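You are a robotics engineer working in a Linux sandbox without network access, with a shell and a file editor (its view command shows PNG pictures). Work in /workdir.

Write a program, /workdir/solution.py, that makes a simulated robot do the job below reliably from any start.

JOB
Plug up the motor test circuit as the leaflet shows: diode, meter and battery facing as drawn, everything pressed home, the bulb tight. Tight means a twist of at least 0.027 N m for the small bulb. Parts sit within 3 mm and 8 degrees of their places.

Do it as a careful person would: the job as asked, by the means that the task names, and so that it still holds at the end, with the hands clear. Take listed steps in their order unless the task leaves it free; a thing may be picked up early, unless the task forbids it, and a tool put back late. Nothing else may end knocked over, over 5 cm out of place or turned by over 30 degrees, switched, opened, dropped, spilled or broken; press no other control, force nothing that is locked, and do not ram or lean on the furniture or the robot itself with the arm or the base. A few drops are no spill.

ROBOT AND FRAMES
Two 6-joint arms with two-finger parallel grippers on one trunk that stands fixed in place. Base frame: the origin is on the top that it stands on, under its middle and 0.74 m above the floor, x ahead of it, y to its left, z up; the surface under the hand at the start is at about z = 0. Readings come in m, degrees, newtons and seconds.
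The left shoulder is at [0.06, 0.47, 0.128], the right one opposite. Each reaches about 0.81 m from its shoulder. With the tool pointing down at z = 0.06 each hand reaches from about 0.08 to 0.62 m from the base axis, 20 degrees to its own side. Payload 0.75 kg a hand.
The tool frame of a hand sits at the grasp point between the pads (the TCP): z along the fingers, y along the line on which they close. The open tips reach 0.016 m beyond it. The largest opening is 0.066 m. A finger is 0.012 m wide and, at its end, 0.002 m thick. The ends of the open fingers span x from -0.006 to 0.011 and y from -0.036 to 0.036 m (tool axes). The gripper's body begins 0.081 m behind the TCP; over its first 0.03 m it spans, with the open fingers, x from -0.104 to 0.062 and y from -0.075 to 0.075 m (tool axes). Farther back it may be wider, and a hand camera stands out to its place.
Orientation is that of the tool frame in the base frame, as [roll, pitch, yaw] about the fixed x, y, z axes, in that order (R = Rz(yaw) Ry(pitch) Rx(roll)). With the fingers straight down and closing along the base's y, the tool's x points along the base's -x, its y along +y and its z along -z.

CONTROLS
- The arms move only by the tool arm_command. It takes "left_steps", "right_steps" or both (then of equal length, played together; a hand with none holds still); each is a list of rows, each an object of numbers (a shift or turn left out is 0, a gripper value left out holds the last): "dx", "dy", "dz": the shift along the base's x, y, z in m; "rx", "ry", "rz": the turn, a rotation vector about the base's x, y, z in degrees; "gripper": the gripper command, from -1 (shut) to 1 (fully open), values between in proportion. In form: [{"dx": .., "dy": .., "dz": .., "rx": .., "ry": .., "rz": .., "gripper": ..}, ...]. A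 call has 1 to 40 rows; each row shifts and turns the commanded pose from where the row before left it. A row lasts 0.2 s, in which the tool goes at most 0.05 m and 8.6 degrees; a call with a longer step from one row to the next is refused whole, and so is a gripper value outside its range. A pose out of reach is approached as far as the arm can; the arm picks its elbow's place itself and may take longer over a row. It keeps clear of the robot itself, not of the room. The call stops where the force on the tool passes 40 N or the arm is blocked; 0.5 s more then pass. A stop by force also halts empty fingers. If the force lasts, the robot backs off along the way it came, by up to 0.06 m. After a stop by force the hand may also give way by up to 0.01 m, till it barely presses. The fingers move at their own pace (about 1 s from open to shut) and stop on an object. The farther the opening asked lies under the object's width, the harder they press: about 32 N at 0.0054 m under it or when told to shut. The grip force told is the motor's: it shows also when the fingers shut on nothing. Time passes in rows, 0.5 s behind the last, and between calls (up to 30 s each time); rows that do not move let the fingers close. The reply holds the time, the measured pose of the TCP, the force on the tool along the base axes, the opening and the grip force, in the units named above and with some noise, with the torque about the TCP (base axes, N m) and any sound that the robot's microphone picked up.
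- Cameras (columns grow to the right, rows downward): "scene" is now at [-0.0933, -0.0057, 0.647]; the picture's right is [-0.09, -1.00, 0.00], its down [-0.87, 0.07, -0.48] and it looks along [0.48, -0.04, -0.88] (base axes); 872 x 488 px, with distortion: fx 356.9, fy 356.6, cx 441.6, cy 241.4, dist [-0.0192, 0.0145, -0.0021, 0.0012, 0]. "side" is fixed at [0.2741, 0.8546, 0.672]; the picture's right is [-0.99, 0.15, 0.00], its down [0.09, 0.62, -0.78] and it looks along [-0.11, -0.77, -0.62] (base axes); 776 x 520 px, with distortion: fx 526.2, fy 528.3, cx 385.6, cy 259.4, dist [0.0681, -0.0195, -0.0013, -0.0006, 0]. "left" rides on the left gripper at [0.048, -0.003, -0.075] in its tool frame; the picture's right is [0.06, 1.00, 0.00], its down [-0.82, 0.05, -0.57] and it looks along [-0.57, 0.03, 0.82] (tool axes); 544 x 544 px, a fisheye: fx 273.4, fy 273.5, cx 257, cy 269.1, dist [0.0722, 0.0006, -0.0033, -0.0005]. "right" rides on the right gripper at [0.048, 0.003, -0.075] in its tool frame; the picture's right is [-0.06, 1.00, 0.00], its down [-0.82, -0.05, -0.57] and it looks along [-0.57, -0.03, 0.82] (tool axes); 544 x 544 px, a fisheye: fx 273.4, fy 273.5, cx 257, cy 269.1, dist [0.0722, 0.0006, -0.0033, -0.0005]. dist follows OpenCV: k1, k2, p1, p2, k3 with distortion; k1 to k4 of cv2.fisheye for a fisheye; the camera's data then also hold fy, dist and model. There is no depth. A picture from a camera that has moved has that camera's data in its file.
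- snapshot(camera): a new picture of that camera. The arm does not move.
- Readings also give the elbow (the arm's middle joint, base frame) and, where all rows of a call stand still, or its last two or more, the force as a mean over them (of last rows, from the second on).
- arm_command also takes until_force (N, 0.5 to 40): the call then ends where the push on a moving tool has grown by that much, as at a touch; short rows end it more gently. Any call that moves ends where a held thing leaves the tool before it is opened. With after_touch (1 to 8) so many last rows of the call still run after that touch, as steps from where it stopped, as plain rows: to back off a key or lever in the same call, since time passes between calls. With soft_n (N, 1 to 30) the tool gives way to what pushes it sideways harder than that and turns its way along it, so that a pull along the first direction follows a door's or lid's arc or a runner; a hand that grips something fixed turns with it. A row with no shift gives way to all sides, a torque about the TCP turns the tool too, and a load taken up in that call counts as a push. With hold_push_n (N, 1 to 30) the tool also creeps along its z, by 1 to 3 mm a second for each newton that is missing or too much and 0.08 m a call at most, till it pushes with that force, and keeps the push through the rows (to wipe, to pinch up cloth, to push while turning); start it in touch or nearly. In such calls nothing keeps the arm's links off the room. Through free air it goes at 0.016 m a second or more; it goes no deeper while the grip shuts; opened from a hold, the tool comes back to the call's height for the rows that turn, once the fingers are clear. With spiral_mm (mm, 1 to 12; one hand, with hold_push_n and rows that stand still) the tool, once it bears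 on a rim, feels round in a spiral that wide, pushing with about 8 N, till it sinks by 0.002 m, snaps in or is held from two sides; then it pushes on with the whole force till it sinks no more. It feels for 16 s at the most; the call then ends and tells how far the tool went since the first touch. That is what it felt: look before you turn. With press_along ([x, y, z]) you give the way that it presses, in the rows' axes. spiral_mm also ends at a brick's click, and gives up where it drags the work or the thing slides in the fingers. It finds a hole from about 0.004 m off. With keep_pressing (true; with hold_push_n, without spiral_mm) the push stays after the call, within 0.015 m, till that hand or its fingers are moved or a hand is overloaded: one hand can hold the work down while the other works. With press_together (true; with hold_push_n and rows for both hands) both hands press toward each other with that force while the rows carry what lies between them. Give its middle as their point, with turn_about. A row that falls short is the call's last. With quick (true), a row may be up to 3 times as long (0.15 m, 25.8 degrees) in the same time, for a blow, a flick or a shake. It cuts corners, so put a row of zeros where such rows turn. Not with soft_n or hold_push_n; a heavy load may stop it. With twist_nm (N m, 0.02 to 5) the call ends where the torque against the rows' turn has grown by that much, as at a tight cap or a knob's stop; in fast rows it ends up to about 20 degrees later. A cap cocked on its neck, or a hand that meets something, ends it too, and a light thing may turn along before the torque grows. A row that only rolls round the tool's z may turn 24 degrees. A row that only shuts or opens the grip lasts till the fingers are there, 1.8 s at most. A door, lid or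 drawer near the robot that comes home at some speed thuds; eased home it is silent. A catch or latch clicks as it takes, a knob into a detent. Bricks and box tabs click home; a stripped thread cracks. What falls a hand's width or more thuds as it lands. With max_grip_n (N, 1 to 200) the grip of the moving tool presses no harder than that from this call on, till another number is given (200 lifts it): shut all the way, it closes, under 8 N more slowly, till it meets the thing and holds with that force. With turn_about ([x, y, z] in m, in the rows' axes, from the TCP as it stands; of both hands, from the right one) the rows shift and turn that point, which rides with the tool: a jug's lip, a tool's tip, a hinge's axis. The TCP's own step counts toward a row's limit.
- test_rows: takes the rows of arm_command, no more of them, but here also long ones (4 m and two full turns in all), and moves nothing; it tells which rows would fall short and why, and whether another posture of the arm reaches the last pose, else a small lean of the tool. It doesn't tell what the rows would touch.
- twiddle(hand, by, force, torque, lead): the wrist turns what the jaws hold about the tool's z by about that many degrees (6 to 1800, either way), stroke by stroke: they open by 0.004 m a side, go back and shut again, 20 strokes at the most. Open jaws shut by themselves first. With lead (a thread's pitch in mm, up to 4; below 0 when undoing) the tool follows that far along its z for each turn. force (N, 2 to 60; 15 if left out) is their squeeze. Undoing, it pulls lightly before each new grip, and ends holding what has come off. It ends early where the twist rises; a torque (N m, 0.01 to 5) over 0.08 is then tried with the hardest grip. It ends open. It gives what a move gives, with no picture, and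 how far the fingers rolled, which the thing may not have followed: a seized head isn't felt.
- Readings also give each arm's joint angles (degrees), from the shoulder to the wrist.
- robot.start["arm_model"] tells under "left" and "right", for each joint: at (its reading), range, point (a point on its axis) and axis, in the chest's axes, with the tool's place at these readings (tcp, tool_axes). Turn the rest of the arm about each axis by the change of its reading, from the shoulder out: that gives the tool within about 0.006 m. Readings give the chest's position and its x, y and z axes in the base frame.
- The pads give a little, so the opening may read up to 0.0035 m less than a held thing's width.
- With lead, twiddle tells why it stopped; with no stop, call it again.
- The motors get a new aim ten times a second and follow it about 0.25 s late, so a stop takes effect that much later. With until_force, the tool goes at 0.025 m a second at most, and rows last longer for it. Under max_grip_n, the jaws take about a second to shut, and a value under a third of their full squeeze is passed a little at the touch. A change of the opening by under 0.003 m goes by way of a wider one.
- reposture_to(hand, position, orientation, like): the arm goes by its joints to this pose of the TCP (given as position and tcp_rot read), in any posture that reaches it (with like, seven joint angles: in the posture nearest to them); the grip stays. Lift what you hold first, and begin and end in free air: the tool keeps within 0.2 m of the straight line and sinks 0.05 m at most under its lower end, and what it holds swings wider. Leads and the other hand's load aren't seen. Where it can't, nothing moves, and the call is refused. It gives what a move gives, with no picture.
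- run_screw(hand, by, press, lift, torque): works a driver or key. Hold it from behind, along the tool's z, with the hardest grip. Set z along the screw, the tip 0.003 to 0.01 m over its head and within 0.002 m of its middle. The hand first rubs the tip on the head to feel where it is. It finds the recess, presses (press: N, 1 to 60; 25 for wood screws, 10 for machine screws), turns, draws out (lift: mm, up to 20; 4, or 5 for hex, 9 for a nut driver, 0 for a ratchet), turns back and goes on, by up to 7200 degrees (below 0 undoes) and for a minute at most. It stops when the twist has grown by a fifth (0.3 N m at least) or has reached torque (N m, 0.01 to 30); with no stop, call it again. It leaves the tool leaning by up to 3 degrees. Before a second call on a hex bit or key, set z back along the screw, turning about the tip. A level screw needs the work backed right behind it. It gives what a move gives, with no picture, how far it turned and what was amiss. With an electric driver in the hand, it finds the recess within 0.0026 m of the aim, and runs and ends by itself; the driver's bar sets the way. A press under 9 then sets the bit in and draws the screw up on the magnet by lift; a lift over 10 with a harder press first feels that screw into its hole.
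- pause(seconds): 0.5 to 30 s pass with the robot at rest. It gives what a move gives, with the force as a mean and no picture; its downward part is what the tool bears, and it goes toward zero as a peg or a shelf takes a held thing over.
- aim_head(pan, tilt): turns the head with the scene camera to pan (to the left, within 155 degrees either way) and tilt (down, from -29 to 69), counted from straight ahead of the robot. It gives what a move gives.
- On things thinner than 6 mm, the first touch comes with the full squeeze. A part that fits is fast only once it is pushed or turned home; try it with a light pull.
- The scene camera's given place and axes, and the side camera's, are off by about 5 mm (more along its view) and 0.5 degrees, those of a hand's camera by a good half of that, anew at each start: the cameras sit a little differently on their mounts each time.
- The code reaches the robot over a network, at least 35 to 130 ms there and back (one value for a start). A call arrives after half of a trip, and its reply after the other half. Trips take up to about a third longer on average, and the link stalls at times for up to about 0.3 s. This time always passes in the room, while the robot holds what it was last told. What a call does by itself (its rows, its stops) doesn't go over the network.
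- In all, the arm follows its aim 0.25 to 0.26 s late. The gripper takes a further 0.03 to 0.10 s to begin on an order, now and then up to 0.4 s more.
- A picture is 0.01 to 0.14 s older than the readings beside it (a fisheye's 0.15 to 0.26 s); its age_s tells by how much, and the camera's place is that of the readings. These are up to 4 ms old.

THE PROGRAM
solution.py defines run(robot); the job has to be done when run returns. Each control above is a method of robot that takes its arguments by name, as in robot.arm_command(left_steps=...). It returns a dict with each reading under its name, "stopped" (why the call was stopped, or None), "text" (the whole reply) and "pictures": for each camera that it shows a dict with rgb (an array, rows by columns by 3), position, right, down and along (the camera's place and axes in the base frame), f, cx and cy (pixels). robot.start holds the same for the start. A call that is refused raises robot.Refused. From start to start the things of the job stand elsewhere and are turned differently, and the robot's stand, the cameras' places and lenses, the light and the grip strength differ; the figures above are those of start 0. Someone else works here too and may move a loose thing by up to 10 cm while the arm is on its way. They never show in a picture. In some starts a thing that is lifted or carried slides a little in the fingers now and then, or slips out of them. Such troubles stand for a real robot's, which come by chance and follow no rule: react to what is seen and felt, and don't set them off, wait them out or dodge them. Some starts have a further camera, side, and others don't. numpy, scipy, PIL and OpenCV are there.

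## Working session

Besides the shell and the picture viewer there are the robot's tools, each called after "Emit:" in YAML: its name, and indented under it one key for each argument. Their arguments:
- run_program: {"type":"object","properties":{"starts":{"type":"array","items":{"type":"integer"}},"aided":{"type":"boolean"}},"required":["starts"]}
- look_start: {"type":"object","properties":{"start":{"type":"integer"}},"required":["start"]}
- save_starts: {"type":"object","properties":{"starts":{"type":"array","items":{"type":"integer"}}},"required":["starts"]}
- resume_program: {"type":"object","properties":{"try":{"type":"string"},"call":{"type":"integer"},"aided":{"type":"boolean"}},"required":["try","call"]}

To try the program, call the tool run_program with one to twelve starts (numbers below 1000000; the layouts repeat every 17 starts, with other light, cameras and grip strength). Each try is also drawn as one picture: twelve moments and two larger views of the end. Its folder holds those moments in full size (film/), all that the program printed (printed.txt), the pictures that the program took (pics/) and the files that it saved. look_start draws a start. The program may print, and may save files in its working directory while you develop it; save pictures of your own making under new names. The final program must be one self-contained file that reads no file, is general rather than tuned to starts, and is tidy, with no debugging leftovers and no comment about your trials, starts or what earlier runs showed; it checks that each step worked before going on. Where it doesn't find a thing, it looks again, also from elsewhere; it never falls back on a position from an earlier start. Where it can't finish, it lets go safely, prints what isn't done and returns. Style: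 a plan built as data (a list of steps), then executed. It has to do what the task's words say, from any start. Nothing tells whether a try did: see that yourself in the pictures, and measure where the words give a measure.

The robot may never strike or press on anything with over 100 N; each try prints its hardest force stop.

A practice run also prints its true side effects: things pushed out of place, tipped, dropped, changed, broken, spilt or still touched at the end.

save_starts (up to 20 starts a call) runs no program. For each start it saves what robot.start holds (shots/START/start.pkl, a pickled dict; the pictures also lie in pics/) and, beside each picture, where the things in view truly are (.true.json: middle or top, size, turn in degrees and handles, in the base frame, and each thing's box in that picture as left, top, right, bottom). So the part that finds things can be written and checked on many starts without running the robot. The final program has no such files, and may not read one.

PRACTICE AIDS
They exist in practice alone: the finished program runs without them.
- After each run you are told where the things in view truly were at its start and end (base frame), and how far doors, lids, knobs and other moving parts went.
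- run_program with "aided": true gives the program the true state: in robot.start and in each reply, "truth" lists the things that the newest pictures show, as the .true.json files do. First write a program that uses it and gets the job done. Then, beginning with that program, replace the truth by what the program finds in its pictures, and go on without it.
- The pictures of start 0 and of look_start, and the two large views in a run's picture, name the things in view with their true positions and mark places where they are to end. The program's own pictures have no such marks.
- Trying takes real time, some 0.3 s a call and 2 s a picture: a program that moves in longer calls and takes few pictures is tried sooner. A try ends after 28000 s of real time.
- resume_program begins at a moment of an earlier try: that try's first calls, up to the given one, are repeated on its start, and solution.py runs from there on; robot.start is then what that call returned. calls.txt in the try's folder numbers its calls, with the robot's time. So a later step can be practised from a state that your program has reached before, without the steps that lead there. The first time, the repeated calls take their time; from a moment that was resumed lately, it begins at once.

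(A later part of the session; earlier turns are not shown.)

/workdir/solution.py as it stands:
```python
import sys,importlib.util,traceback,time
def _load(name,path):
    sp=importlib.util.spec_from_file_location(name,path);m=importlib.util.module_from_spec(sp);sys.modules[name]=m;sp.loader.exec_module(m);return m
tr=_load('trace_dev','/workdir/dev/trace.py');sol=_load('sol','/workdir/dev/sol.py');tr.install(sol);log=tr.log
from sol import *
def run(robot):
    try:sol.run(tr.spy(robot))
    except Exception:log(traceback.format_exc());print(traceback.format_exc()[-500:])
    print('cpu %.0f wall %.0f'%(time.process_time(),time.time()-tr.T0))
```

Emit:
run_program:
  starts: [98,103,104,105,106,107,108,109,110,111,112,113]
  aided: true

```text
start 98: the program ran to its end; ended at 1083 s after 621 calls; force stops 0; side effects: none; picture: runs/037_start98/film.png
truly, at the start (base frame, m): link plug middle [0.213, 0.105, 0.019], turned 179.0 degrees; current meter middle [0.514, 0.259, 0.019], turned -159.0 degrees; bulb holder middle [0.123, 0.205, 0.01], turned 107.0 degrees; link plug middle [0.167, 0.383, 0.013], turned -3.0 degrees; fuse plug middle [0.452, 0.361, 0.03], turned 153.0 degrees; battery plug middle [0.221, 0.274, 0.027], turned 2.0 degrees; diode plug middle [0.221, 0.052, 0.03], turned -94.0 degrees; link plug middle [0.301, -0.402, 0.018], turned 175.0 degrees; resistor plug middle [0.189, -0.412, 0.01], turned -42.0 degrees; motor plug middle [0.55, -0.306, 0.016], turned 112.0 degrees; link plug middle [0.24, -0.329, 0.019], turned -52.0 degrees; speed control middle [0.203, -0.118, 0.035], turned 92.0 degrees; small bulb middle [0.336, 0.25, 0.026], turned 111.0 degrees; control knob middle [0.292, 0.382, 0.011],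 turned 179.0 degrees; test propeller middle [0.224, -0.27, 0.027], turned -90.0 degrees; motor test board middle [0.34, 0.0, 0.024], turned -90.0 degrees
truly, at the end (base frame, m): link plug middle [0.341, 0.108, 0.04], turned -90.0 degrees; current meter middle [0.397, 0.108, 0.041], turned -90.0 degrees; bulb holder middle [0.341, 0.036, 0.042], turned -90.0 degrees; link plug middle [0.285, -0.035, 0.04], turned -90.0 degrees; fuse plug middle [0.285, 0.036, 0.04], turned 90.0 degrees; battery plug middle [0.285, 0.109, 0.044], turned -90.0 degrees; diode plug middle [0.397, -0.036, 0.04], turned -90.0 degrees; link plug middle [0.341, -0.108, 0.04], turned -90.0 degrees; resistor plug middle [0.341, -0.036, 0.04], turned -90.0 degrees; motor plug middle [0.397, 0.036, 0.062], turned 90.0 degrees; link plug middle [0.397, -0.108, 0.04], turned -90.0 degrees; speed control middle [0.285, -0.108, 0.045], turned -90.0 degrees; small bulb middle [0.341, 0.036, 0.066], turned -118.0 degrees; control knob middle [0.285, -0.108, 0.065], turned 78.0 degrees; test propeller middle [0.393, 0.039, 0.1], turned -8.0 degrees; blue club t-shirt middle [0.62, -0.412, 0.037], its own corners (two of the hem, then the upper outer ends) [[0.632, -0.48, 0.002], [0.602, -0.435, 0.002], [0.61, -0.302, 0.001], [0.683, -0.426, 0.005]], the middle of its top edge [0.627, -0.375, 0.056], 17% lying open
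link: there was no good way to its place from where it lay
battery: it is not where it was
cpu 119 wall 1983

start 103: the program ran to its end; ended at 1227 s after 704 calls; force stops 0; side effects: none; picture: runs/037_start103/film.png
truly, at the start (base frame, m): link plug middle [0.14, 0.347, 0.007], turned 3.0 degrees; current meter middle [0.332, 0.339, 0.019], turned 132.0 degrees; bulb holder middle [0.224, 0.361, 0.01], turned 49.0 degrees; link plug middle [0.234, 0.144, 0.019], turned 59.0 degrees; fuse plug middle [0.208, 0.195, 0.022], turned -72.0 degrees; battery plug middle [0.407, 0.341, 0.022], turned -96.0 degrees; diode plug middle [0.39, -0.468, 0.018], turned 17.0 degrees; link plug middle [0.23, -0.448, 0.018], turned -14.0 degrees; resistor plug middle [0.213, -0.223, 0.022], turned -177.0 degrees; motor plug middle [0.275, -0.345, 0.028], turned -18.0 degrees; link plug middle [0.128, -0.183, 0.019], turned 51.0 degrees; speed control middle [0.458, -0.418, 0.02], turned -106.0 degrees; small bulb middle [0.401, 0.237, 0.026], turned 48.0 degrees; control knob middle [0.148, 0.163, 0.02], turned 120.0 degrees; test propeller middle [0.174, -0.32, 0.027], turned -90.0 degrees; motor test board middle [0.29, -0.05, 0.024], turned -90.0 degrees
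truly, at the end (base frame, m): link plug middle [0.235, -0.087, 0.04], turned -90.0 degrees; current meter middle [0.347, 0.057, 0.041], turned -90.0 degrees; bulb holder middle [0.291, -0.015, 0.042], turned -90.0 degrees; link plug middle [0.291, 0.057, 0.04], turned -90.0 degrees; fuse plug middle [0.235, -0.015, 0.04], turned 90.0 degrees; battery plug middle [0.235, 0.057, 0.044], turned -90.0 degrees; diode plug middle [0.347, -0.087, 0.04], turned -90.0 degrees; link plug middle [0.291, -0.159, 0.04], turned 90.0 degrees; resistor plug middle [0.291, -0.087, 0.04], turned -90.0 degrees; motor plug middle [0.347, -0.015, 0.062], turned -90.0 degrees; link plug middle [0.347, -0.16, 0.041], turned 90.0 degrees; speed control middle [0.235, -0.159, 0.045], turned 90.0 degrees; small bulb middle [0.291, -0.015, 0.066], turned -90.0 degrees; control knob middle [0.235, -0.158, 0.065], turned 12.0 degrees; test propeller middle [0.347, -0.02, 0.099], turned 112.0 degrees; blue club t-shirt middle [0.57, -0.461, 0.037], its own corners (two of the hem, then the upper outer ends) [[0.582, -0.53, 0.002], [0.552, -0.485, 0.002], [0.56, -0.352, 0.001], [0.633, -0.476, 0.005]], the middle of its top edge [0.577, -0.424, 0.055], 17% lying open
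resistor: it is not where it was
bulb: the left hand is held up
cpu 123 wall 2205

start 104: the program ran to its end; ended at 1284 s after 722 calls; force stops 1, the hardest at 40 N; side effects: none; picture: runs/037_start104/film.png
truly, at the start (base frame, m): link plug middle [0.267, 0.306, 0.019], turned -9.0 degrees; current meter middle [0.392, 0.331, 0.019], turned -141.0 degrees; bulb holder middle [0.327, 0.112, 0.032], turned 2.0 degrees; link plug middle [0.172, 0.372, 0.007], turned 29.0 degrees; fuse plug middle [0.307, 0.369, 0.018], turned 149.0 degrees; battery plug middle [0.077, 0.189, 0.015], turned -142.0 degrees; diode plug middle [0.282, -0.447, 0.018], turned 88.0 degrees; link plug middle [0.094, -0.299, 0.007], turned -152.0 degrees; resistor plug middle [0.224, -0.238, 0.022], turned 63.0 degrees; motor plug middle [0.075, -0.241, 0.016], turned -16.0 degrees; link plug middle [0.442, -0.282, 0.014], turned -177.0 degrees; speed control middle [0.275, -0.345, 0.027], turned 108.0 degrees; small bulb middle [0.426, 0.141, 0.026], turned 132.0 degrees; control knob middle [0.415, 0.048, 0.02], turned -38.0 degrees; test propeller middle [0.174, -0.32, 0.027], turned -90.0 degrees; motor test board middle [0.29, -0.05, 0.024], turned -90.0 degrees
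truly, at the end (base frame, m): link plug middle [0.291, 0.059, 0.04], turned -90.0 degrees; current meter middle [0.347, 0.058, 0.041], turned -90.0 degrees; bulb holder middle [0.291, -0.014, 0.042], turned -90.0 degrees; link plug middle [0.235, -0.085, 0.04], turned -90.0 degrees; fuse plug middle [0.235, -0.014, 0.04], turned -90.0 degrees; battery plug middle [0.235, 0.059, 0.044], turned -90.0 degrees; diode plug middle [0.347, -0.086, 0.04], turned -90.0 degrees; link plug middle [0.291, -0.158, 0.04], turned 90.0 degrees; resistor plug middle [0.291, -0.086, 0.04], turned 90.0 degrees; motor plug middle [0.347, -0.014, 0.062], turned 90.0 degrees; link plug middle [0.347, -0.158, 0.04], turned -90.0 degrees; speed control middle [0.235, -0.158, 0.045], turned 90.0 degrees; small bulb middle [0.291, -0.014, 0.066], turned -61.0 degrees; control knob middle [0.235, -0.157, 0.065], turned -116.0 degrees; test propeller middle [0.35, -0.018, 0.1], turned 141.0 degrees; blue club t-shirt middle [0.57, -0.462, 0.037], its own corners (two of the hem, then the upper outer ends) [[0.582, -0.53, 0.002], [0.552, -0.485, 0.002], [0.56, -0.352, 0.001], [0.633, -0.476, 0.005]], the middle of its top edge [0.577, -0.425, 0.056], 17% lying open
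motor: the right arm was stopped: stopped in row 1 (right hand): the held thing left the tool; the commanded pose is now the measured one
cpu 140 wall 2317

start 105: the program ran to its end; ended at 1490 s after 842 calls; force stops 0; side effects: none; picture: runs/037_start105/film.png
truly, at the start (base frame, m): link plug middle [0.182, 0.171, 0.019], turned 179.0 degrees; current meter middle [0.302, 0.274, 0.027], turned -11.0 degrees; bulb holder middle [0.279, 0.185, 0.022], turned 158.0 degrees; link plug middle [0.421, 0.399, 0.018], turned 175.0 degrees; fuse plug middle [0.154, 0.291, 0.018], turned -73.0 degrees; battery plug middle [0.396, 0.216, 0.027], turned -83.0 degrees; diode plug middle [0.392, -0.43, 0.01], turned -171.0 degrees; link plug middle [0.311, -0.29, 0.019], turned -39.0 degrees; resistor plug middle [0.151, -0.242, 0.01], turned -132.0 degrees; motor plug middle [0.254, -0.358, 0.026], turned 180.0 degrees; link plug middle [0.435, -0.387, 0.013], turned -93.0 degrees; speed control middle [0.461, -0.359, 0.035], turned 178.0 degrees; small bulb middle [0.198, 0.347, 0.026], turned -101.0 degrees; control knob middle [0.249, 0.389, 0.011], turned 5.0 degrees; test propeller middle [0.224, -0.27, 0.027], turned -90.0 degrees; motor test board middle [0.34, 0.0, 0.024], turned -90.0 degrees
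truly, at the end (base frame, m): link plug middle [0.341, 0.107, 0.04], turned -90.0 degrees; current meter middle [0.397, 0.107, 0.041], turned -90.0 degrees; bulb holder middle [0.341, 0.035, 0.042], turned -90.0 degrees; link plug middle [0.341, -0.109, 0.04], turned -90.0 degrees; fuse plug middle [0.285, 0.035, 0.041], turned -90.0 degrees; battery plug middle [0.285, 0.107, 0.044], turned -90.0 degrees; diode plug middle [0.397, -0.037, 0.04], turned -90.0 degrees; link plug middle [0.397, -0.109, 0.04], turned -90.0 degrees; resistor plug middle [0.341, -0.037, 0.04], turned 90.0 degrees; motor plug middle [0.397, 0.037, 0.063], turned -90.0 degrees; link plug middle [0.285, -0.037, 0.04], turned 90.0 degrees; speed control middle [0.285, -0.109, 0.045], turned -90.0 degrees; small bulb middle [0.341, 0.035, 0.066], turned 103.0 degrees; control knob middle [0.285, -0.109, 0.065], turned 56.0 degrees; test propeller middle [0.397, 0.033, 0.1], turned 112.0 degrees; blue club t-shirt middle [0.62, -0.412, 0.037], its own corners (two of the hem, then the upper outer ends) [[0.632, -0.48, 0.002], [0.602, -0.435, 0.002], [0.61, -0.302, 0.001], [0.683, -0.426, 0.005]], the middle of its top edge [0.627, -0.375, 0.056], 17% lying open
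link: the left hand is held up
cpu 152 wall 2518

start 106: the program ran to its end; ended at 1112 s after 645 calls; force stops 0; side effects: none; picture: runs/037_start106/film.png
truly, at the start (base frame, m): link plug middle [0.278, 0.238, 0.019], turned 100.0 degrees; current meter middle [0.089, 0.238, 0.019], turned 12.0 degrees; bulb holder middle [0.428, 0.266, 0.022], turned -111.0 degrees; link plug middle [0.155, -0.072, 0.019], turned -135.0 degrees; fuse plug middle [0.312, 0.289, 0.032], turned 74.0 degrees; battery plug middle [0.172, 0.069, 0.027], turned 69.0 degrees; diode plug middle [0.485, -0.37, 0.01], turned 69.0 degrees; link plug middle [0.365, -0.452, 0.007], turned -4.0 degrees; resistor plug middle [0.329, -0.228, 0.022], turned -156.0 degrees; motor plug middle [0.122, -0.249, 0.04], turned 76.0 degrees; link plug middle [0.417, -0.431, 0.018], turned -32.0 degrees; speed control middle [0.349, -0.372, 0.029], turned 80.0 degrees; small bulb middle [0.108, 0.193, 0.014], turned -101.0 degrees; control knob middle [0.435, 0.34, 0.008], turned 95.0 degrees; test propeller middle [0.174, -0.32, 0.027], turned -90.0 degrees; motor test board middle [0.29, -0.05, 0.024], turned -90.0 degrees
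truly, at the end (base frame, m): link plug middle [0.291, 0.058, 0.04], turned -90.0 degrees; current meter middle [0.347, 0.057, 0.041], turned -90.0 degrees; bulb holder middle [0.291, -0.015, 0.042], turned -90.0 degrees; link plug middle [0.347, -0.158, 0.04], turned -90.0 degrees; fuse plug middle [0.235, -0.015, 0.041], turned -90.0 degrees; battery plug middle [0.235, 0.057, 0.044], turned -90.0 degrees; diode plug middle [0.347, -0.087, 0.04], turned -90.0 degrees; link plug middle [0.235, -0.087, 0.04], turned -90.0 degrees; resistor plug middle [0.291, -0.087, 0.04], turned -90.0 degrees; motor plug middle [0.347, -0.014, 0.062], turned 90.0 degrees; link plug middle [0.291, -0.158, 0.04], turned -90.0 degrees; speed control middle [0.235, -0.158, 0.046], turned 90.0 degrees; small bulb middle [0.291, -0.015, 0.066], turned 71.0 degrees; control knob middle [0.235, -0.157, 0.065], turned -47.0 degrees; test propeller middle [0.351, -0.017, 0.099], turned 172.0 degrees; blue club t-shirt middle [0.57, -0.462, 0.037], its own corners (two of the hem, then the upper outer ends) [[0.583, -0.529, 0.002], [0.552, -0.485, 0.002], [0.561, -0.352, 0.001], [0.634, -0.476, 0.005]], the middle of its top edge [0.577, -0.425, 0.056], 17% lying open
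propeller: it did not go in
cpu 117 wall 2024

start 107: the program ran to its end; ended at 1119 s after 631 calls; force stops 0; side effects: none; picture: runs/037_start107/film.png
truly, at the start (base frame, m): link plug middle [0.276, 0.36, 0.019], turned 38.0 degrees; current meter middle [0.272, 0.419, 0.019], turned 65.0 degrees; bulb holder middle [0.416, 0.422, 0.01], turned -173.0 degrees; link plug middle [0.198, 0.031, 0.019], turned 160.0 degrees; fuse plug middle [0.126, 0.274, 0.01], turned -71.0 degrees; battery plug middle [0.227, 0.187, 0.027], turned 107.0 degrees; diode plug middle [0.465, -0.386, 0.018], turned -78.0 degrees; link plug middle [0.195, -0.184, 0.019], turned -105.0 degrees; resistor plug middle [0.371, -0.475, 0.01], turned 17.0 degrees; motor plug middle [0.298, -0.453, 0.016], turned -168.0 degrees; link plug middle [0.383, -0.423, 0.007], turned -100.0 degrees; speed control middle [0.34, -0.425, 0.02], turned -93.0 degrees; small bulb middle [0.209, 0.09, 0.026], turned 158.0 degrees; control knob middle [0.52, 0.246, 0.008], turned -34.0 degrees; test propeller middle [0.224, -0.27, 0.027], turned -90.0 degrees; motor test board middle [0.34, 0.0, 0.024], turned -90.0 degrees
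truly, at the end (base frame, m): link plug middle [0.285, -0.035, 0.04], turned 90.0 degrees; current meter middle [0.397, 0.108, 0.041], turned -90.0 degrees; bulb holder middle [0.341, 0.036, 0.042], turned 90.0 degrees; link plug middle [0.341, 0.108, 0.04], turned 90.0 degrees; fuse plug middle [0.285, 0.036, 0.04], turned 90.0 degrees; battery plug middle [0.285, 0.109, 0.044], turned -90.0 degrees; diode plug middle [0.397, -0.036, 0.04], turned -90.0 degrees; link plug middle [0.396, -0.108, 0.04], turned 90.0 degrees; resistor plug middle [0.341, -0.036, 0.04], turned -90.0 degrees; motor plug middle [0.397, 0.037, 0.063], turned 90.0 degrees; link plug middle [0.34, -0.108, 0.04], turned -90.0 degrees; speed control middle [0.284, -0.108, 0.045], turned 90.0 degrees; small bulb middle [0.341, 0.036, 0.066], turned -107.0 degrees; control knob middle [0.284, -0.108, 0.065], turned -94.0 degrees; test propeller middle [0.397, 0.034, 0.1], turned 111.0 degrees; blue club t-shirt middle [0.62, -0.412, 0.037], its own corners (two of the hem, then the upper outer ends) [[0.632, -0.48, 0.002], [0.602, -0.435, 0.002], [0.61, -0.302, 0.001], [0.683, -0.426, 0.005]], the middle of its top edge [0.627, -0.375, 0.056], 17% lying open
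cpu 114 wall 2033

start 108: the program ran to its end; ended at 1050 s after 609 calls; force stops 0; side effects: none; picture: runs/037_start108/film.png
truly, at the start (base frame, m): link plug middle [0.143, 0.241, 0.018], turned 66.0 degrees; current meter middle [0.209, 0.402, 0.019], turned 19.0 degrees; bulb holder middle [0.448, 0.356, 0.022], turned -151.0 degrees; link plug middle [0.46, 0.133, 0.019], turned -62.0 degrees; fuse plug middle [0.424, 0.419, 0.01], turned -156.0 degrees; battery plug middle [0.362, 0.277, 0.029], turned -167.0 degrees; diode plug middle [0.436, -0.337, 0.032], turned -143.0 degrees; link plug middle [0.198, -0.354, 0.019], turned -28.0 degrees; resistor plug middle [0.274, -0.181, 0.022], turned 27.0 degrees; motor plug middle [0.399, -0.313, 0.028], turned -6.0 degrees; link plug middle [0.267, -0.362, 0.019], turned -175.0 degrees; speed control middle [0.089, -0.139, 0.018], turned -40.0 degrees; small bulb middle [0.209, -0.051, 0.026], turned 41.0 degrees; control knob middle [0.126, 0.189, 0.008], turned 54.0 degrees; test propeller middle [0.224, -0.27, 0.027], turned -90.0 degrees; motor test board middle [0.34, 0.0, 0.024], turned -90.0 degrees
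truly, at the end (base frame, m): link plug middle [0.34, 0.107, 0.04], turned 90.0 degrees; current meter middle [0.396, 0.107, 0.041], turned -90.0 degrees; bulb holder middle [0.34, 0.035, 0.042], turned 90.0 degrees; link plug middle [0.397, -0.108, 0.04], turned 90.0 degrees; fuse plug middle [0.284, 0.035, 0.04], turned 90.0 degrees; battery plug middle [0.284, 0.107, 0.044], turned -90.0 degrees; diode plug middle [0.397, -0.036, 0.041], turned -90.0 degrees; link plug middle [0.285, -0.037, 0.04], turned 90.0 degrees; resistor plug middle [0.341, -0.037, 0.04], turned 90.0 degrees; motor plug middle [0.396, 0.037, 0.063], turned -90.0 degrees; link plug middle [0.341, -0.109, 0.04], turned 90.0 degrees; speed control middle [0.285, -0.109, 0.045], turned -90.0 degrees; small bulb middle [0.34, 0.035, 0.066], turned -169.0 degrees; control knob middle [0.285, -0.109, 0.065], turned -161.0 degrees; test propeller middle [0.396, 0.033, 0.1], turned 112.0 degrees; green club t-shirt middle [0.619, 0.41, 0.035], its own corners (two of the hem, then the upper outer ends) [[0.538, 0.415, 0.002], [0.614, 0.433, 0.001], [0.635, 0.312, 0.001], [0.558, 0.483, 0.003]], the middle of its top edge [0.71, 0.358, 0.002], 17% lying open
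cpu 106 wall 1895

start 109: the program ran to its end; ended at 1323 s after 722 calls; force stops 0; side effects: none; picture: runs/037_start109/film.png
truly, at the start (base frame, m): link plug middle [0.422, 0.275, 0.019], turned 115.0 degrees; current meter middle [0.164, 0.369, 0.019], turned -142.0 degrees; bulb holder middle [0.476, 0.294, 0.022], turned -16.0 degrees; link plug middle [0.19, 0.03, 0.019], turned 128.0 degrees; fuse plug middle [0.326, 0.283, 0.022], turned 54.0 degrees; battery plug middle [0.255, 0.235, 0.029], turned 79.0 degrees; diode plug middle [0.202, -0.15, 0.022], turned -9.0 degrees; link plug middle [0.368, -0.324, 0.032], turned 30.0 degrees; resistor plug middle [0.084, -0.218, 0.01], turned 107.0 degrees; motor plug middle [0.534, -0.267, 0.016], turned -54.0 degrees; link plug middle [0.139, -0.326, 0.018], turned -32.0 degrees; speed control middle [0.353, -0.374, 0.023], turned 10.0 degrees; small bulb middle [0.252, 0.401, 0.007], turned 4.0 degrees; control knob middle [0.126, 0.273, 0.008], turned -88.0 degrees; test propeller middle [0.224, -0.27, 0.027], turned -90.0 degrees; motor test board middle [0.34, 0.0, 0.024], turned -90.0 degrees
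truly, at the end (base frame, m): link plug middle [0.341, 0.107, 0.04], turned 90.0 degrees; current meter middle [0.397, 0.108, 0.041], turned -90.0 degrees; bulb holder middle [0.341, 0.035, 0.042], turned -90.0 degrees; link plug middle [0.397, -0.108, 0.04], turned -90.0 degrees; fuse plug middle [0.285, 0.036, 0.04], turned 90.0 degrees; battery plug middle [0.285, 0.107, 0.044], turned -90.0 degrees; diode plug middle [0.397, -0.037, 0.04], turned -90.0 degrees; link plug middle [0.285, -0.037, 0.04], turned 90.0 degrees; resistor plug middle [0.341, -0.037, 0.04], turned 90.0 degrees; motor plug middle [0.397, 0.034, 0.063], turned 90.0 degrees; link plug middle [0.341, -0.109, 0.04], turned 90.0 degrees; speed control middle [0.285, -0.109, 0.046], turned 90.0 degrees; small bulb middle [0.341, 0.035, 0.066], turned 133.0 degrees; control knob middle [0.285, -0.11, 0.065], turned 54.0 degrees; test propeller middle [0.392, 0.035, 0.101], turned -9.0 degrees; blue club t-shirt middle [0.62, -0.412, 0.037], its own corners (two of the hem, then the upper outer ends) [[0.632, -0.48, 0.002], [0.602, -0.435, 0.002], [0.61, -0.302, 0.001], [0.683, -0.426, 0.005]], the middle of its top edge [0.627, -0.375, 0.056], 17% lying open
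resistor: it is not where it was
cpu 137 wall 2261

start 110: the program ran to its end; ended at 1259 s after 715 calls; force stops 0; side effects: none; picture: runs/037_start110/film.png
truly, at the start (base frame, m): link plug middle [0.117, 0.182, 0.013], turned 179.0 degrees; current meter middle [0.224, 0.337, 0.019], turned 21.0 degrees; bulb holder middle [0.326, 0.338, 0.012], turned -179.0 degrees; link plug middle [0.15, 0.237, 0.019], turned 12.0 degrees; fuse plug middle [0.277, 0.282, 0.022], turned -17.0 degrees; battery plug middle [0.347, 0.184, 0.029], turned 97.0 degrees; diode plug middle [0.329, -0.48, 0.01], turned -145.0 degrees; link plug middle [0.26, -0.23, 0.019], turned -24.0 degrees; resistor plug middle [0.163, -0.204, 0.022], turned 16.0 degrees; motor plug middle [0.106, -0.215, 0.016], turned -23.0 degrees; link plug middle [0.352, -0.232, 0.019], turned -54.0 degrees; speed control middle [0.348, -0.284, 0.027], turned 137.0 degrees; small bulb middle [0.152, -0.041, 0.026], turned -157.0 degrees; control knob middle [0.281, 0.358, 0.008], turned -60.0 degrees; test propeller middle [0.174, -0.32, 0.027], turned -90.0 degrees; motor test board middle [0.29, -0.05, 0.024], turned -90.0 degrees
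truly, at the end (base frame, m): link plug middle [0.291, 0.057, 0.04], turned -90.0 degrees; current meter middle [0.347, 0.057, 0.041], turned -90.0 degrees; bulb holder middle [0.291, -0.015, 0.042], turned -90.0 degrees; link plug middle [0.235, -0.087, 0.04], turned 90.0 degrees; fuse plug middle [0.235, -0.015, 0.04], turned -90.0 degrees; battery plug middle [0.235, 0.057, 0.044], turned -90.0 degrees; diode plug middle [0.347, -0.087, 0.04], turned -90.0 degrees; link plug middle [0.291, -0.159, 0.04], turned -90.0 degrees; resistor plug middle [0.291, -0.087, 0.04], turned 90.0 degrees; motor plug middle [0.347, -0.016, 0.063], turned -90.0 degrees; link plug middle [0.347, -0.159, 0.04], turned -90.0 degrees; speed control middle [0.235, -0.159, 0.046], turned 90.0 degrees; small bulb middle [0.291, -0.015, 0.066], turned 21.0 degrees; control knob middle [0.235, -0.158, 0.065], turned -21.0 degrees; test propeller middle [0.35, -0.014, 0.1], turned -113.0 degrees; blue club t-shirt middle [0.57, -0.462, 0.037], its own corners (two of the hem, then the upper outer ends) [[0.582, -0.53, 0.002], [0.552, -0.485, 0.002], [0.56, -0.352, 0.001], [0.633, -0.476, 0.005]], the middle of its top edge [0.577, -0.425, 0.056], 17% lying open
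bulb: the left hand is held up
cpu 125 wall 2201

start 111: the program ran to its end; ended at 1343 s after 764 calls; force stops 0; side effects: none; picture: runs/037_start111/film.png
truly, at the start (base frame, m): link plug middle [0.14, 0.162, 0.007], turned -67.0 degrees; current meter middle [0.387, 0.385, 0.019], turned 134.0 degrees; bulb holder middle [0.385, 0.185, 0.022], turned 106.0 degrees; link plug middle [0.472, 0.24, 0.019], turned -52.0 degrees; fuse plug middle [0.246, 0.392, 0.01], turned -8.0 degrees; battery plug middle [0.227, 0.326, 0.027], turned -91.0 degrees; diode plug middle [0.483, -0.207, 0.022], turned 129.0 degrees; link plug middle [0.401, -0.348, 0.019], turned -110.0 degrees; resistor plug middle [0.472, 0.03, 0.022], turned -128.0 degrees; motor plug middle [0.246, -0.342, 0.029], turned 96.0 degrees; link plug middle [0.494, -0.313, 0.013], turned -20.0 degrees; speed control middle [0.321, -0.415, 0.023], turned 30.0 degrees; small bulb middle [0.166, 0.347, 0.014], turned -102.0 degrees; control knob middle [0.184, 0.4, 0.008], turned 119.0 degrees; test propeller middle [0.224, -0.27, 0.027], turned -90.0 degrees; motor test board middle [0.34, 0.0, 0.024], turned -90.0 degrees
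truly, at the end (base frame, m): link plug middle [0.285, -0.036, 0.04], turned 90.0 degrees; current meter middle [0.397, 0.108, 0.041], turned -90.0 degrees; bulb holder middle [0.341, 0.035, 0.042], turned 90.0 degrees; link plug middle [0.341, 0.108, 0.04], turned 90.0 degrees; fuse plug middle [0.285, 0.036, 0.04], turned -90.0 degrees; battery plug middle [0.285, 0.108, 0.044], turned -90.0 degrees; diode plug middle [0.397, -0.037, 0.041], turned -90.0 degrees; link plug middle [0.341, -0.109, 0.04], turned -90.0 degrees; resistor plug middle [0.341, -0.036, 0.04], turned -90.0 degrees; motor plug middle [0.397, 0.037, 0.063], turned -90.0 degrees; link plug middle [0.397, -0.108, 0.04], turned 90.0 degrees; speed control middle [0.285, -0.109, 0.046], turned -90.0 degrees; small bulb middle [0.341, 0.035, 0.066], turned 103.0 degrees; control knob middle [0.285, -0.11, 0.066], turned -133.0 degrees; test propeller middle [0.397, 0.033, 0.1], turned 112.0 degrees; green club t-shirt middle [0.619, 0.41, 0.035], its own corners (two of the hem, then the upper outer ends) [[0.538, 0.415, 0.002], [0.614, 0.433, 0.001], [0.635, 0.312, 0.001], [0.558, 0.483, 0.003]], the middle of its top edge [0.711, 0.358, 0.002], 17% lying open
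diode: the left hand is held up
bulb holder: it is not where it was
cpu 144 wall 2391

start 112: the program ran to its end; ended at 1186 s after 694 calls; force stops 0; side effects: none; picture: runs/037_start112/film.png
truly, at the start (base frame, m): link plug middle [0.414, 0.346, 0.007], turned 84.0 degrees; current meter middle [0.276, 0.362, 0.017], turned 180.0 degrees; bulb holder middle [0.134, 0.267, 0.022], turned 112.0 degrees; link plug middle [0.204, 0.304, 0.019], turned 67.0 degrees; fuse plug middle [0.159, -0.081, 0.022], turned 76.0 degrees; battery plug middle [0.346, 0.161, 0.028], turned -105.0 degrees; diode plug middle [0.449, -0.16, 0.016], turned -1.0 degrees; link plug middle [0.104, -0.245, 0.018], turned -80.0 degrees; resistor plug middle [0.278, -0.345, 0.022], turned 74.0 degrees; motor plug middle [0.283, -0.491, 0.017], turned -96.0 degrees; link plug middle [0.146, -0.248, 0.019], turned -113.0 degrees; speed control middle [0.418, -0.33, 0.035], turned -139.0 degrees; small bulb middle [0.303, 0.439, 0.007], turned -4.0 degrees; control knob middle [0.23, 0.223, 0.02], turned -169.0 degrees; test propeller middle [0.174, -0.32, 0.027], turned -90.0 degrees; motor test board middle [0.29, -0.05, 0.024], turned -90.0 degrees
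truly, at the end (base frame, m): link plug middle [0.235, -0.087, 0.04], turned 90.0 degrees; current meter middle [0.347, 0.057, 0.041], turned -90.0 degrees; bulb holder middle [0.291, -0.015, 0.042], turned 90.0 degrees; link plug middle [0.291, 0.057, 0.04], turned -90.0 degrees; fuse plug middle [0.235, -0.015, 0.04], turned 90.0 degrees; battery plug middle [0.235, 0.057, 0.044], turned -90.0 degrees; diode plug middle [0.347, -0.087, 0.04], turned -90.0 degrees; link plug middle [0.291, -0.159, 0.04], turned -90.0 degrees; resistor plug middle [0.291, -0.087, 0.041], turned 90.0 degrees; motor plug middle [0.347, -0.015, 0.062], turned -90.0 degrees; link plug middle [0.347, -0.159, 0.04], turned 90.0 degrees; speed control middle [0.235, -0.158, 0.046], turned -90.0 degrees; small bulb middle [0.291, -0.015, 0.066], turned 122.0 degrees; control knob middle [0.235, -0.158, 0.065], turned -105.0 degrees; test propeller middle [0.35, -0.011, 0.099], turned -105.0 degrees; blue club t-shirt middle [0.57, -0.462, 0.037], its own corners (two of the hem, then the upper outer ends) [[0.582, -0.53, 0.002], [0.552, -0.485, 0.002], [0.56, -0.352, 0.001], [0.633, -0.476, 0.005]], the middle of its top edge [0.577, -0.425, 0.056], 17% lying open
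cpu 122 wall 2279

start 113: the program ran to its end; ended at 2737 s after 1629 calls; force stops 0; side effects: none; picture: runs/037_start113/film.png
truly, at the start (base frame, m): link plug middle [0.127, 0.16, 0.007], turned -38.0 degrees; current meter middle [0.375, 0.408, 0.019], turned -78.0 degrees; bulb holder middle [0.407, 0.195, 0.022], turned -143.0 degrees; link plug middle [0.475, 0.367, 0.019], turned -101.0 degrees; fuse plug middle [0.156, 0.3, 0.01], turned 151.0 degrees; battery plug middle [0.167, 0.133, 0.021], turned 7.0 degrees; diode plug middle [0.274, -0.421, 0.01], turned -137.0 degrees; link plug middle [0.321, -0.291, 0.019], turned -167.0 degrees; resistor plug middle [0.216, -0.407, 0.018], turned 165.0 degrees; motor plug middle [0.454, -0.328, 0.038], turned -108.0 degrees; link plug middle [0.409, -0.181, 0.019], turned 68.0 degrees; speed control middle [0.131, -0.224, 0.023], turned -172.0 degrees; small bulb middle [0.211, 0.07, 0.026], turned -121.0 degrees; control knob middle [0.223, 0.415, 0.008], turned 134.0 degrees; test propeller middle [0.224, -0.27, 0.027], turned -90.0 degrees; motor test board middle [0.34, 0.0, 0.024], turned -90.0 degrees
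truly, at the end (base frame, m): link plug middle [0.341, 0.107, 0.04], turned 90.0 degrees; current meter middle [0.397, 0.107, 0.041], turned -90.0 degrees; bulb holder middle [0.341, 0.035, 0.042], turned -90.0 degrees; link plug middle [0.285, -0.037, 0.04], turned -90.0 degrees; fuse plug middle [0.285, 0.035, 0.04], turned 90.0 degrees; battery plug middle [0.167, 0.133, 0.021], turned 6.0 degrees; diode plug middle [0.397, -0.037, 0.04], turned -90.0 degrees; link plug middle [0.341, -0.109, 0.04], turned 90.0 degrees; resistor plug middle [0.341, -0.037, 0.04], turned -90.0 degrees; motor plug middle [0.455, -0.328, 0.037], turned -109.0 degrees; link plug middle [0.397, -0.109, 0.04], turned -90.0 degrees; speed control middle [0.285, -0.109, 0.045], turned 90.0 degrees; small bulb middle [0.341, 0.035, 0.066], turned 65.0 degrees; control knob middle [0.138, 0.409, 0.008], turned 135.0 degrees; test propeller middle [0.224, -0.271, 0.027], turned -90.0 degrees; motor test board middle [0.341, -0.001, 0.024], turned -90.0 degrees
link: it is not where it was
knob: it is not where it was
knob: it is not to be found
knob: it is not to be found
knob: there was no good way to its place from where it lay
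knob: there was no good way to its place from where it lay
                 ~~~~~~~~~~^^^^^^^^^^^^
  File "/workdir/dev/sol.py", line 2030, in fetch
    raise Setback("it is not to be found")
          ~~~~~~~^^^^^^^^^^^^^^^^^^^^^^^^^
  File "/workdir/dev/trace.py", line 131, in init
    if S['setbacks']>S.get('most',25) or S['t']>S.get('until',2300):S['most']=S['until']=1e9;raise RuntimeError('dev abort')
                                                                                             ^^^^^^^^^^^^^^^^^^^^^^^^^^^^^^^
RuntimeError: dev abort

cpu 511 wall 4256
```

```bash
cd /workdir; cp dev/final_v2.py solution.py; cmp solution.py runs/036_start98/solution.py && echo restored; awk '/===== set_in knob/{p=1} p' runs/037_start113/trace.txt | grep -v "follow\|registered\|spread" | cut -c1-190 | head -90
```

```text
restored
638 1101.1 ===== set_in knob 2 3 cpu 133 wall 1917
638 1101.1  route knob 71 8388 cost 2.1 l/w22/l15/c0.8+0.7/g6.5 l/w22/l15/c0.8+0.6/g6.5
641 1106.5  refit #174 knob moved [ 0.3  0.2 -0. ] [ 0.  0. -0.] score -212 share 0.01
641 1106.5 SETBACK it is not where it was
646 1116.5  search #175 link at [-119.8  395.3   17.6] tilt 129 score -198 share 0.06 cpu 0.9
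646 1116.5  search #176 link at [-125.3  386.6   16. ] tilt 90 score -183 share 0.07 cpu 0.9
646 1116.5  search #177 knob at [-121.2  402.8   10.8] tilt 90 score -133 share 0.01 cpu 0.4
646 1116.5  leads knob 12 (-6,130):114 (-40,346):42 (-314,60):30 (-110,250):11 (-96,70):10 (142,138):4 cpu 0.6
652 1131.6  search #178 link at [  2.5 108.8  52. ] tilt 90 score 47 share 0.66 cpu 1.4
652 1131.6  search #179 link at [  1.3 107.2  47. ] tilt 1 score 56 share 0.89 cpu 1.3
652 1131.6  search #180 knob at [  2.9 107.1  46.9] tilt 90 score 17 share 0.53 cpu 0.6
652 1131.6  search #181 knob at [  1.9 107.   46.9] tilt 90 score 22 share 0.57 cpu 0.4
682 1175.9  leads knob 45 (-112,218):54 (114,-362):37 (-116,242):34 (92,-258):30 (24,-346):22 (106,-342):19 cpu 4.3
687 1187.8  search #182 link at [-116.5  228.9    5.2] tilt 89 score -79 share 0.19 cpu 1.2
687 1187.8  search #183 link at [-114.8  227.7   -0.2] tilt 93 score -76 share 0.14 cpu 1.3
687 1187.8  search #184 knob at [-114.3  229.1   12.5] tilt 6 score -27 share 0.64 cpu 0.4
687 1187.8  search #185 knob at [-120.6  230.4   17.2] tilt 82 score -34 share 0.46 cpu 0.4
692 1199.5  search #186 link at [ 117.2 -359.8   11.2] tilt 180 score 0 share 0.38 cpu 1.1
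692 1199.5  search #187 link at [ 117.1 -359.9   11.2] tilt 180 score -4 share 0.37 cpu 1.1
692 1199.5  search #188 knob at [ 104.1 -342.5   23. ] tilt 90 score -8 share 0.27 cpu 0.6
692 1199.5  search #189 knob at [ 101.2 -343.5   22.8] tilt 90 score -7 share 0.37 cpu 0.5
697 1208.7  search #190 link at [-113.4  226.2    3.2] tilt 86 score -79 share 0.21 cpu 1.2
697 1208.7  search #191 link at [-112.4  226.9   -0.8] tilt 94 score -74 share 0.25 cpu 1.3
697 1208.7  search #192 knob at [-113.8  228.1   12.4] tilt 7 score -47 share 0.59 cpu 0.5
697 1208.7  search #193 knob at [-112.6  227.9   11. ] tilt 13 score -42 share 0.56 cpu 0.4
702 1219.2  search #194 link at [  94.1 -241.1    8.4] tilt 83 score -69 share 0.22 cpu 1.4
702 1219.2  search #195 link at [  93.  -239.1    5.1] tilt 25 score -69 share 0.43 cpu 1.4
702 1219.2  search #196 knob at [  91.3 -247.9   19.6] tilt 180 score -23 share 0.30 cpu 0.5
732 1259.7  leads knob 45 (88,-350):38 (-118,218):26 (-34,230):15 (22,-258):15 (134,-366):7 (-46,-346):4 cpu 4.3
737 1271.4  search #197 link at [ 101.1 -343.4   23.2] tilt 180 score -9 share 0.39 cpu 1.2
737 1271.4  search #198 link at [ 102.6 -343.7   23. ] tilt 180 score -3 share 0.36 cpu 1.3
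737 1271.4  search #199 knob at [  90.8 -337.8   19.6] tilt 180 score -10 share 0.51 cpu 0.4
737 1271.4  search #200 knob at [  91.4 -336.9   19.6] tilt 180 score -19 share 0.47 cpu 0.4
742 1281.8  search #201 link at [-41.5 231.8   6.4] tilt 19 score -34 share 0.62 cpu 1.4
742 1281.8  search #202 link at [-42.3 231.1  14.6] tilt 6 score -43 share 0.58 cpu 1.2
742 1281.8  search #203 knob at [-44.2 219.5  19.4] tilt 0 score -40 share 0.56 cpu 0.4
742 1281.8  search #204 knob at [-48.3 216.6  22.8] tilt 90 score -25 share 0.62 cpu 0.4
747 1292.0  search #205 link at [  18.2 -238.8   19. ] tilt 90 score -66 share 0.32 cpu 1.4
747 1292.0  search #206 link at [  24.4 -241.1   11.1] tilt 123 score -54 share 0.35 cpu 1.1
747 1292.0  search #207 knob at [  21.1 -247.3   18.4] tilt 98 score -12 share 0.56 cpu 0.5
752 1301.7  search #208 link at [ 124.7 -359.4    7. ] tilt 90 score -45 share 0.49 cpu 1.4
752 1301.7  search #209 knob at [ 133.6 -358.8   10.9] tilt 90 score -8 share 0.48 cpu 0.4
782 1339.6  leads knob 45 (-114,218):43 (92,-258):37 (108,-344):31 (98,132):16 (-104,-260):15 (-232,-568):10 cpu 4.5
787 1352.0  search #210 link at [ 107.3 -352.9   28. ] tilt 90 score 19 share 0.28 cpu 1.4
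787 1352.0  search #211 knob at [ 105.1 -340.5   20.6] tilt 70 score -3 share 0.40 cpu 0.4
792 1361.1  search #212 link at [-116.2  228.2    4.4] tilt 89 score -74 share 0.15 cpu 1.3
792 1361.1  search #213 link at [-115.2  230.2    2. ] tilt 87 score -71 share 0.17 cpu 1.3
792 1361.1  search #214 knob at [-113.9  229.7   11.6] tilt 7 score -43 share 0.67 cpu 0.4
792 1361.1  search #215 knob at [-114.5  227.3   16. ] tilt 8 score -34 share 0.41 cpu 0.4
797 1372.3  search #216 link at [ 86.9 116.5  12.4] tilt 117 score -49 share 0.61 cpu 1.0
797 1372.3  search #217 link at [ 79.9 128.5  19. ] tilt 90 score -43 share 0.46 cpu 1.3
797 1372.3  search #218 knob at [ 85.3 140.3  22.8] tilt 90 score -38 share 0.66 cpu 0.5
797 1372.3  search #219 knob at [ 78.2 125.3  46.8] tilt 90 score -5 share 0.33 cpu 0.6
802 1382.4  search #220 link at [  95.3 -246.2   27.9] tilt 90 score -69 share 0.22 cpu 1.1
802 1382.4  search #221 knob at [  90.9 -246.8   19.6] tilt 180 score -6 share 0.51 cpu 0.5
832 1420.8  leads knob 45 (-118,242):50 (-112,218):43 (90,-258):33 (24,-346):21 (106,-342):19 (-50,204):4 cpu 4.2
837 1432.5  search #222 link at [-114.7  228.9   10.2] tilt 85 score -92 share 0.17 cpu 1.1
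837 1432.5  search #223 link at [-113.8  224.1   -7.3] tilt 77 score -75 share 0.16 cpu 1.2
837 1432.5  search #224 knob at [-116.4  228.2   16.2] tilt 101 score -47 share 0.59 cpu 0.5
837 1432.5  search #225 knob at [-118.2  230.7   19.4] tilt 180 score -26 share 0.63 cpu 0.3
842 1442.6  search #226 link at [  22.1 -338.8   19. ] tilt 90 score -39 share 0.42 cpu 1.2
842 1442.6  search #227 knob at [  20.8 -342.7   22.9] tilt 90 score -3 share 0.39 cpu 0.4
847 1450.6  search #228 link at [-44.4 220.8  31.5] tilt 91 score -49 share 0.52 cpu 1.0
847 1450.6  search #229 link at [-40.6 227.1  13.2] tilt 111 score -100 share 0.34 cpu 1.2
847 1450.6  search #230 knob at [-43.2 213.9  22.9] tilt 90 score -32 share 0.36 cpu 0.4
852 1458.2  search #231 link at [  26.6 -332.1   13.4] tilt 164 score -62 share 0.39 cpu 1.0
852 1458.2  search #232 link at [  20.2 -338.2   18.9] tilt 90 score -37 share 0.45 cpu 1.0
852 1458.2  search #233 knob at [  25.8 -337.7   16.4] tilt 120 score -42 share 0.51 cpu 0.4
852 1458.2  search #234 knob at [  24.5 -338.4   19.6] tilt 180 score -10 share 0.40 cpu 0.4
882 1498.4  leads knob 45 (90,-350):34 (-118,216):29 (22,-256):12 (-44,-346):2 (38,-324):1 (-34,232):1 cpu 4.1
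887 1510.0  search #235 link at [  98.7 -344.    28. ] tilt 90 score -2 share 0.30 cpu 1.1
887 1510.0  search #236 knob at [  96.9 -340.2   22.8] tilt 90 score -11 share 0.37 cpu 0.4
892 1518.0  search #237 link at [ -45.3 -338.5   10.5] tilt 93 score -22 share 0.74 cpu 1.0
892 1518.0  search #238 link at [ -49.2 -339.    19.1] tilt 90 score -24 share 0.46 cpu 1.1
892 1518.0  search #239 knob at [ -42.9 -342.6   22.9] tilt 90 score 1 share 0.42 cpu 0.5
897 1526.4  search #240 link at [  28.9 -231.2   12. ] tilt 42 score -28 share 0.56 cpu 1.2
897 1526.4  search #241 link at [  28.8 -235.3    8.9] tilt 15 score -26 share 0.63 cpu 1.1
897 1526.4  search #242 knob at [  27.9 -237.7   13.2] tilt 100 score -39 share 0.70 cpu 0.4
897 1526.4  search #243 knob at [  28.3 -234.3   13.9] tilt 102 score -43 share 0.66 cpu 0.4
902 1535.9  search #244 link at [  20.8 -323.6    8.5] tilt 87 score -61 share 0.56 cpu 1.3
902 1535.9  search #245 link at [  26.  -334.     8.7] tilt 37 score -38 share 0.65 cpu 1.2
902 1535.9  search #246 knob at [  21.7 -306.5   22.9] tilt 90 score -42 share 0.39 cpu 0.4
902 1535.9  search #247 knob at [  23.9 -311.2   19.4] tilt 0 score -35 share 0.80 cpu 0.4
932 1577.6  leads knob 45 (-114,218):42 (92,-258):31 (108,-344):30 (-102,-260):24 (40,-324):21 (98,132):21 cpu 4.1
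937 1589.7  search #248 link at [ 28.8 225.2  12.7] tilt 164 score -41 share 0.61 cpu 1.3
937 1589.7  search #249 link at [ 27.7 231.5  14.7] tilt 99 score -39 share 0.65 cpu 1.2
937 1589.7  search #250 knob at [ 26.9 231.1  22.9] tilt 90 score -38 share 0.46 cpu 0.4
942 1600.0  search #251 link at [ 111.9 -355.7   28. ] tilt 90 score 1 share 0.24 cpu 1.1
942 1600.0  search #252 knob at [  99.6 -338.8   22.9] tilt 90 score -11 share 0.41 cpu 0.4
947 1608.3  search #253 link at [ -46.6 -239.8    8.5] tilt 88 score -68 share 0.34 cpu 1.3
```

```bash
cd /workdir; sed -n '/^def touches_of/,/^def [a-s]/p' dev/src/70_grasp.py; sed -n '/^def bench_holds/,/^def [a-z]/p' dev/src/70_grasp.py; cat dev/src/35_hand.py; grep -n "STANDS" -B1 -A3 dev/src/30_parts.py dev/src/20_body.py | head -30
```

```text
def touches_of(part):
    """The poses of the tool, given as grasps, in which the shut fingertips rest on a part as it lies."""
    top = part.core + (1 - part.solid.hits(part.core + Z, part.core[None]).min()) * Z
    tools = products(shift(top), about(Z, np.arange(24) * 15 * DEG), DOWN, about(Y, np.arange(-4, 5) * 12 * DEG), shift(-TIP))
    return [Grasp(inverse(part.place) @ tool, 0, part.kind.core) for tool in tools]


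@cache
def grasps_of(kind):
def bench_holds(arms, grasps, places, obstacles, most_lean=50 * DEG):
    """The holds, cheapest first, with which a part can be taken from or left at one of the places."""
    obstacles = obstacles.near(places[0][:3, 3], 0.25)
    close = obstacles.near(places[0][:3, 3], 0.1)
    gapes = np.array([0, 2.5, 4, 6.5]) * MM
    holds, known = [], {}

    def room(tool, width):
        """How tight it is for the hand in this pose, and how far its fingers can gape."""
        cost = tightness(obstacles.gaps(apply(tool, PALM.cloud[::3])).min(), 5 * MM, 20 * MM)
        if np.isinf(cost) or close.gaps(apply(tool, FINGERS[1].corners + width / 2 * Y)).min() < 0:
            return np.inf, 0
        gaps = np.minimum.accumulate([close.gaps(apply(tool, finger_cloud(width + 2 * gape))).min() for gape in gapes])
        costs = tightness(gaps[1:], 1.2 * MM, 5 * MM) + [1.0, 0.3, 0]
        return cost + costs.min(), gapes[1 + costs.argmin()]

    for place in places:
        tools = place @ np.array([grasp.tool for grasp in grasps])
        upright = np.flatnonzero(-tools[:, 2, 2] > np.cos(most_lean))
        tools = tools[upright]
        strains = [np.max([arm.strain(t) for t in (tools, shift(0.04 * Z) @ tools, tools @ shift(-0.045 * Z))], 0) for arm in arms]
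        for i in np.flatnonzero(np.isfinite(strains).any(0)):
            grasp, tool = grasps[upright[i]], tools[i]
            key = tuple(np.round(np.r_[tool[:3].ravel(), grasp.width], 4))
            cost, gape = known[key] = known.get(key) or room(tool, grasp.width)
            cost += 1.2 * (np.arccos(min(-tool[2, 2], 1)) / (45 * DEG)) ** 2
            holds += [Hold(arm, grasp, place, gape, cost + strain[i]) for arm, strain in zip(arms, strains)]
    return sorted((hold for hold in holds if np.isfinite(hold.cost)), key=lambda hold: hold.worth)


def passing_costs(grasp, others):
# ---------------------------------------------------------------- the hands

WIDEST = 66 * MM
TIP = np.array([2.75, 0, 16]) * MM
TIP_WIDTH = 11.5 * MM


def finger(side):
    """A finger in the tool's frame, with the hand shut: a wedge that grows from its tip."""
    sections = ((-45, -10, 23, 24), (16, -3, 8.5, 2))
    wedge = stack(*[(rectangle(high - low, thick, (low + high) / 2, side * thick / 2), z)
                    for z, low, high, thick in sections])
    return Body(wedge, box(46, 26, -81, -42, x=11, y=side * 13), spacing=4 * MM)


FINGERS = {side: finger(side) for side in (-1, 1)}
PALM = Body(box(70, 150, -125, -78, x=5), box(106, 56, -135, -78, x=-53), box(34, 36, -110, -65, x=47),
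            box(90, 90, -235, -125), spacing=14 * MM)
# The least and greatest corners of boxes that stand for the hand at any opening.
HULL = np.array([(piece.rings.min((0, 1)), piece.rings.max((0, 1))) for piece in (
    *PALM.pieces, box(46, 118, -81, -42, x=11), box(20, 90, -42, -12, x=5), box(6, 70, -12, 14, x=3))])
LIMB = Body(box(70, 70, 40, 335), spacing=35 * MM)


def finger_solid(opening):
    return joined([body.at(shift(side * opening / 2 * Y)) for side, body in FINGERS.items()])


def hand_solid(opening):
    return joined([finger_solid(opening), PALM])


def finger_cloud(opening):
    return np.vstack([body.cloud + side * opening / 2 * Y for side, body in FINGERS.items()])


def hand_cloud(opening):
    return np.vstack([finger_cloud(opening), PALM.cloud])


dev/src/30_parts.py-124-# The camera's pole and the feet of the arms, in the robot's base frame.
dev/src/30_parts.py:125:STANDS = Body(lathe([(55, 0), (55, 25)], sides=8), lathe([(25, 0), (25, 700)], sides=8),
dev/src/30_parts.py-126-              *[lathe([(r, 0), (r, top)], x=60, y=y, sides=8) for y in (-470, 470) for r, top in ((110, 8), (72, 165))])
dev/src/30_parts.py-127-
dev/src/30_parts.py-128-
```

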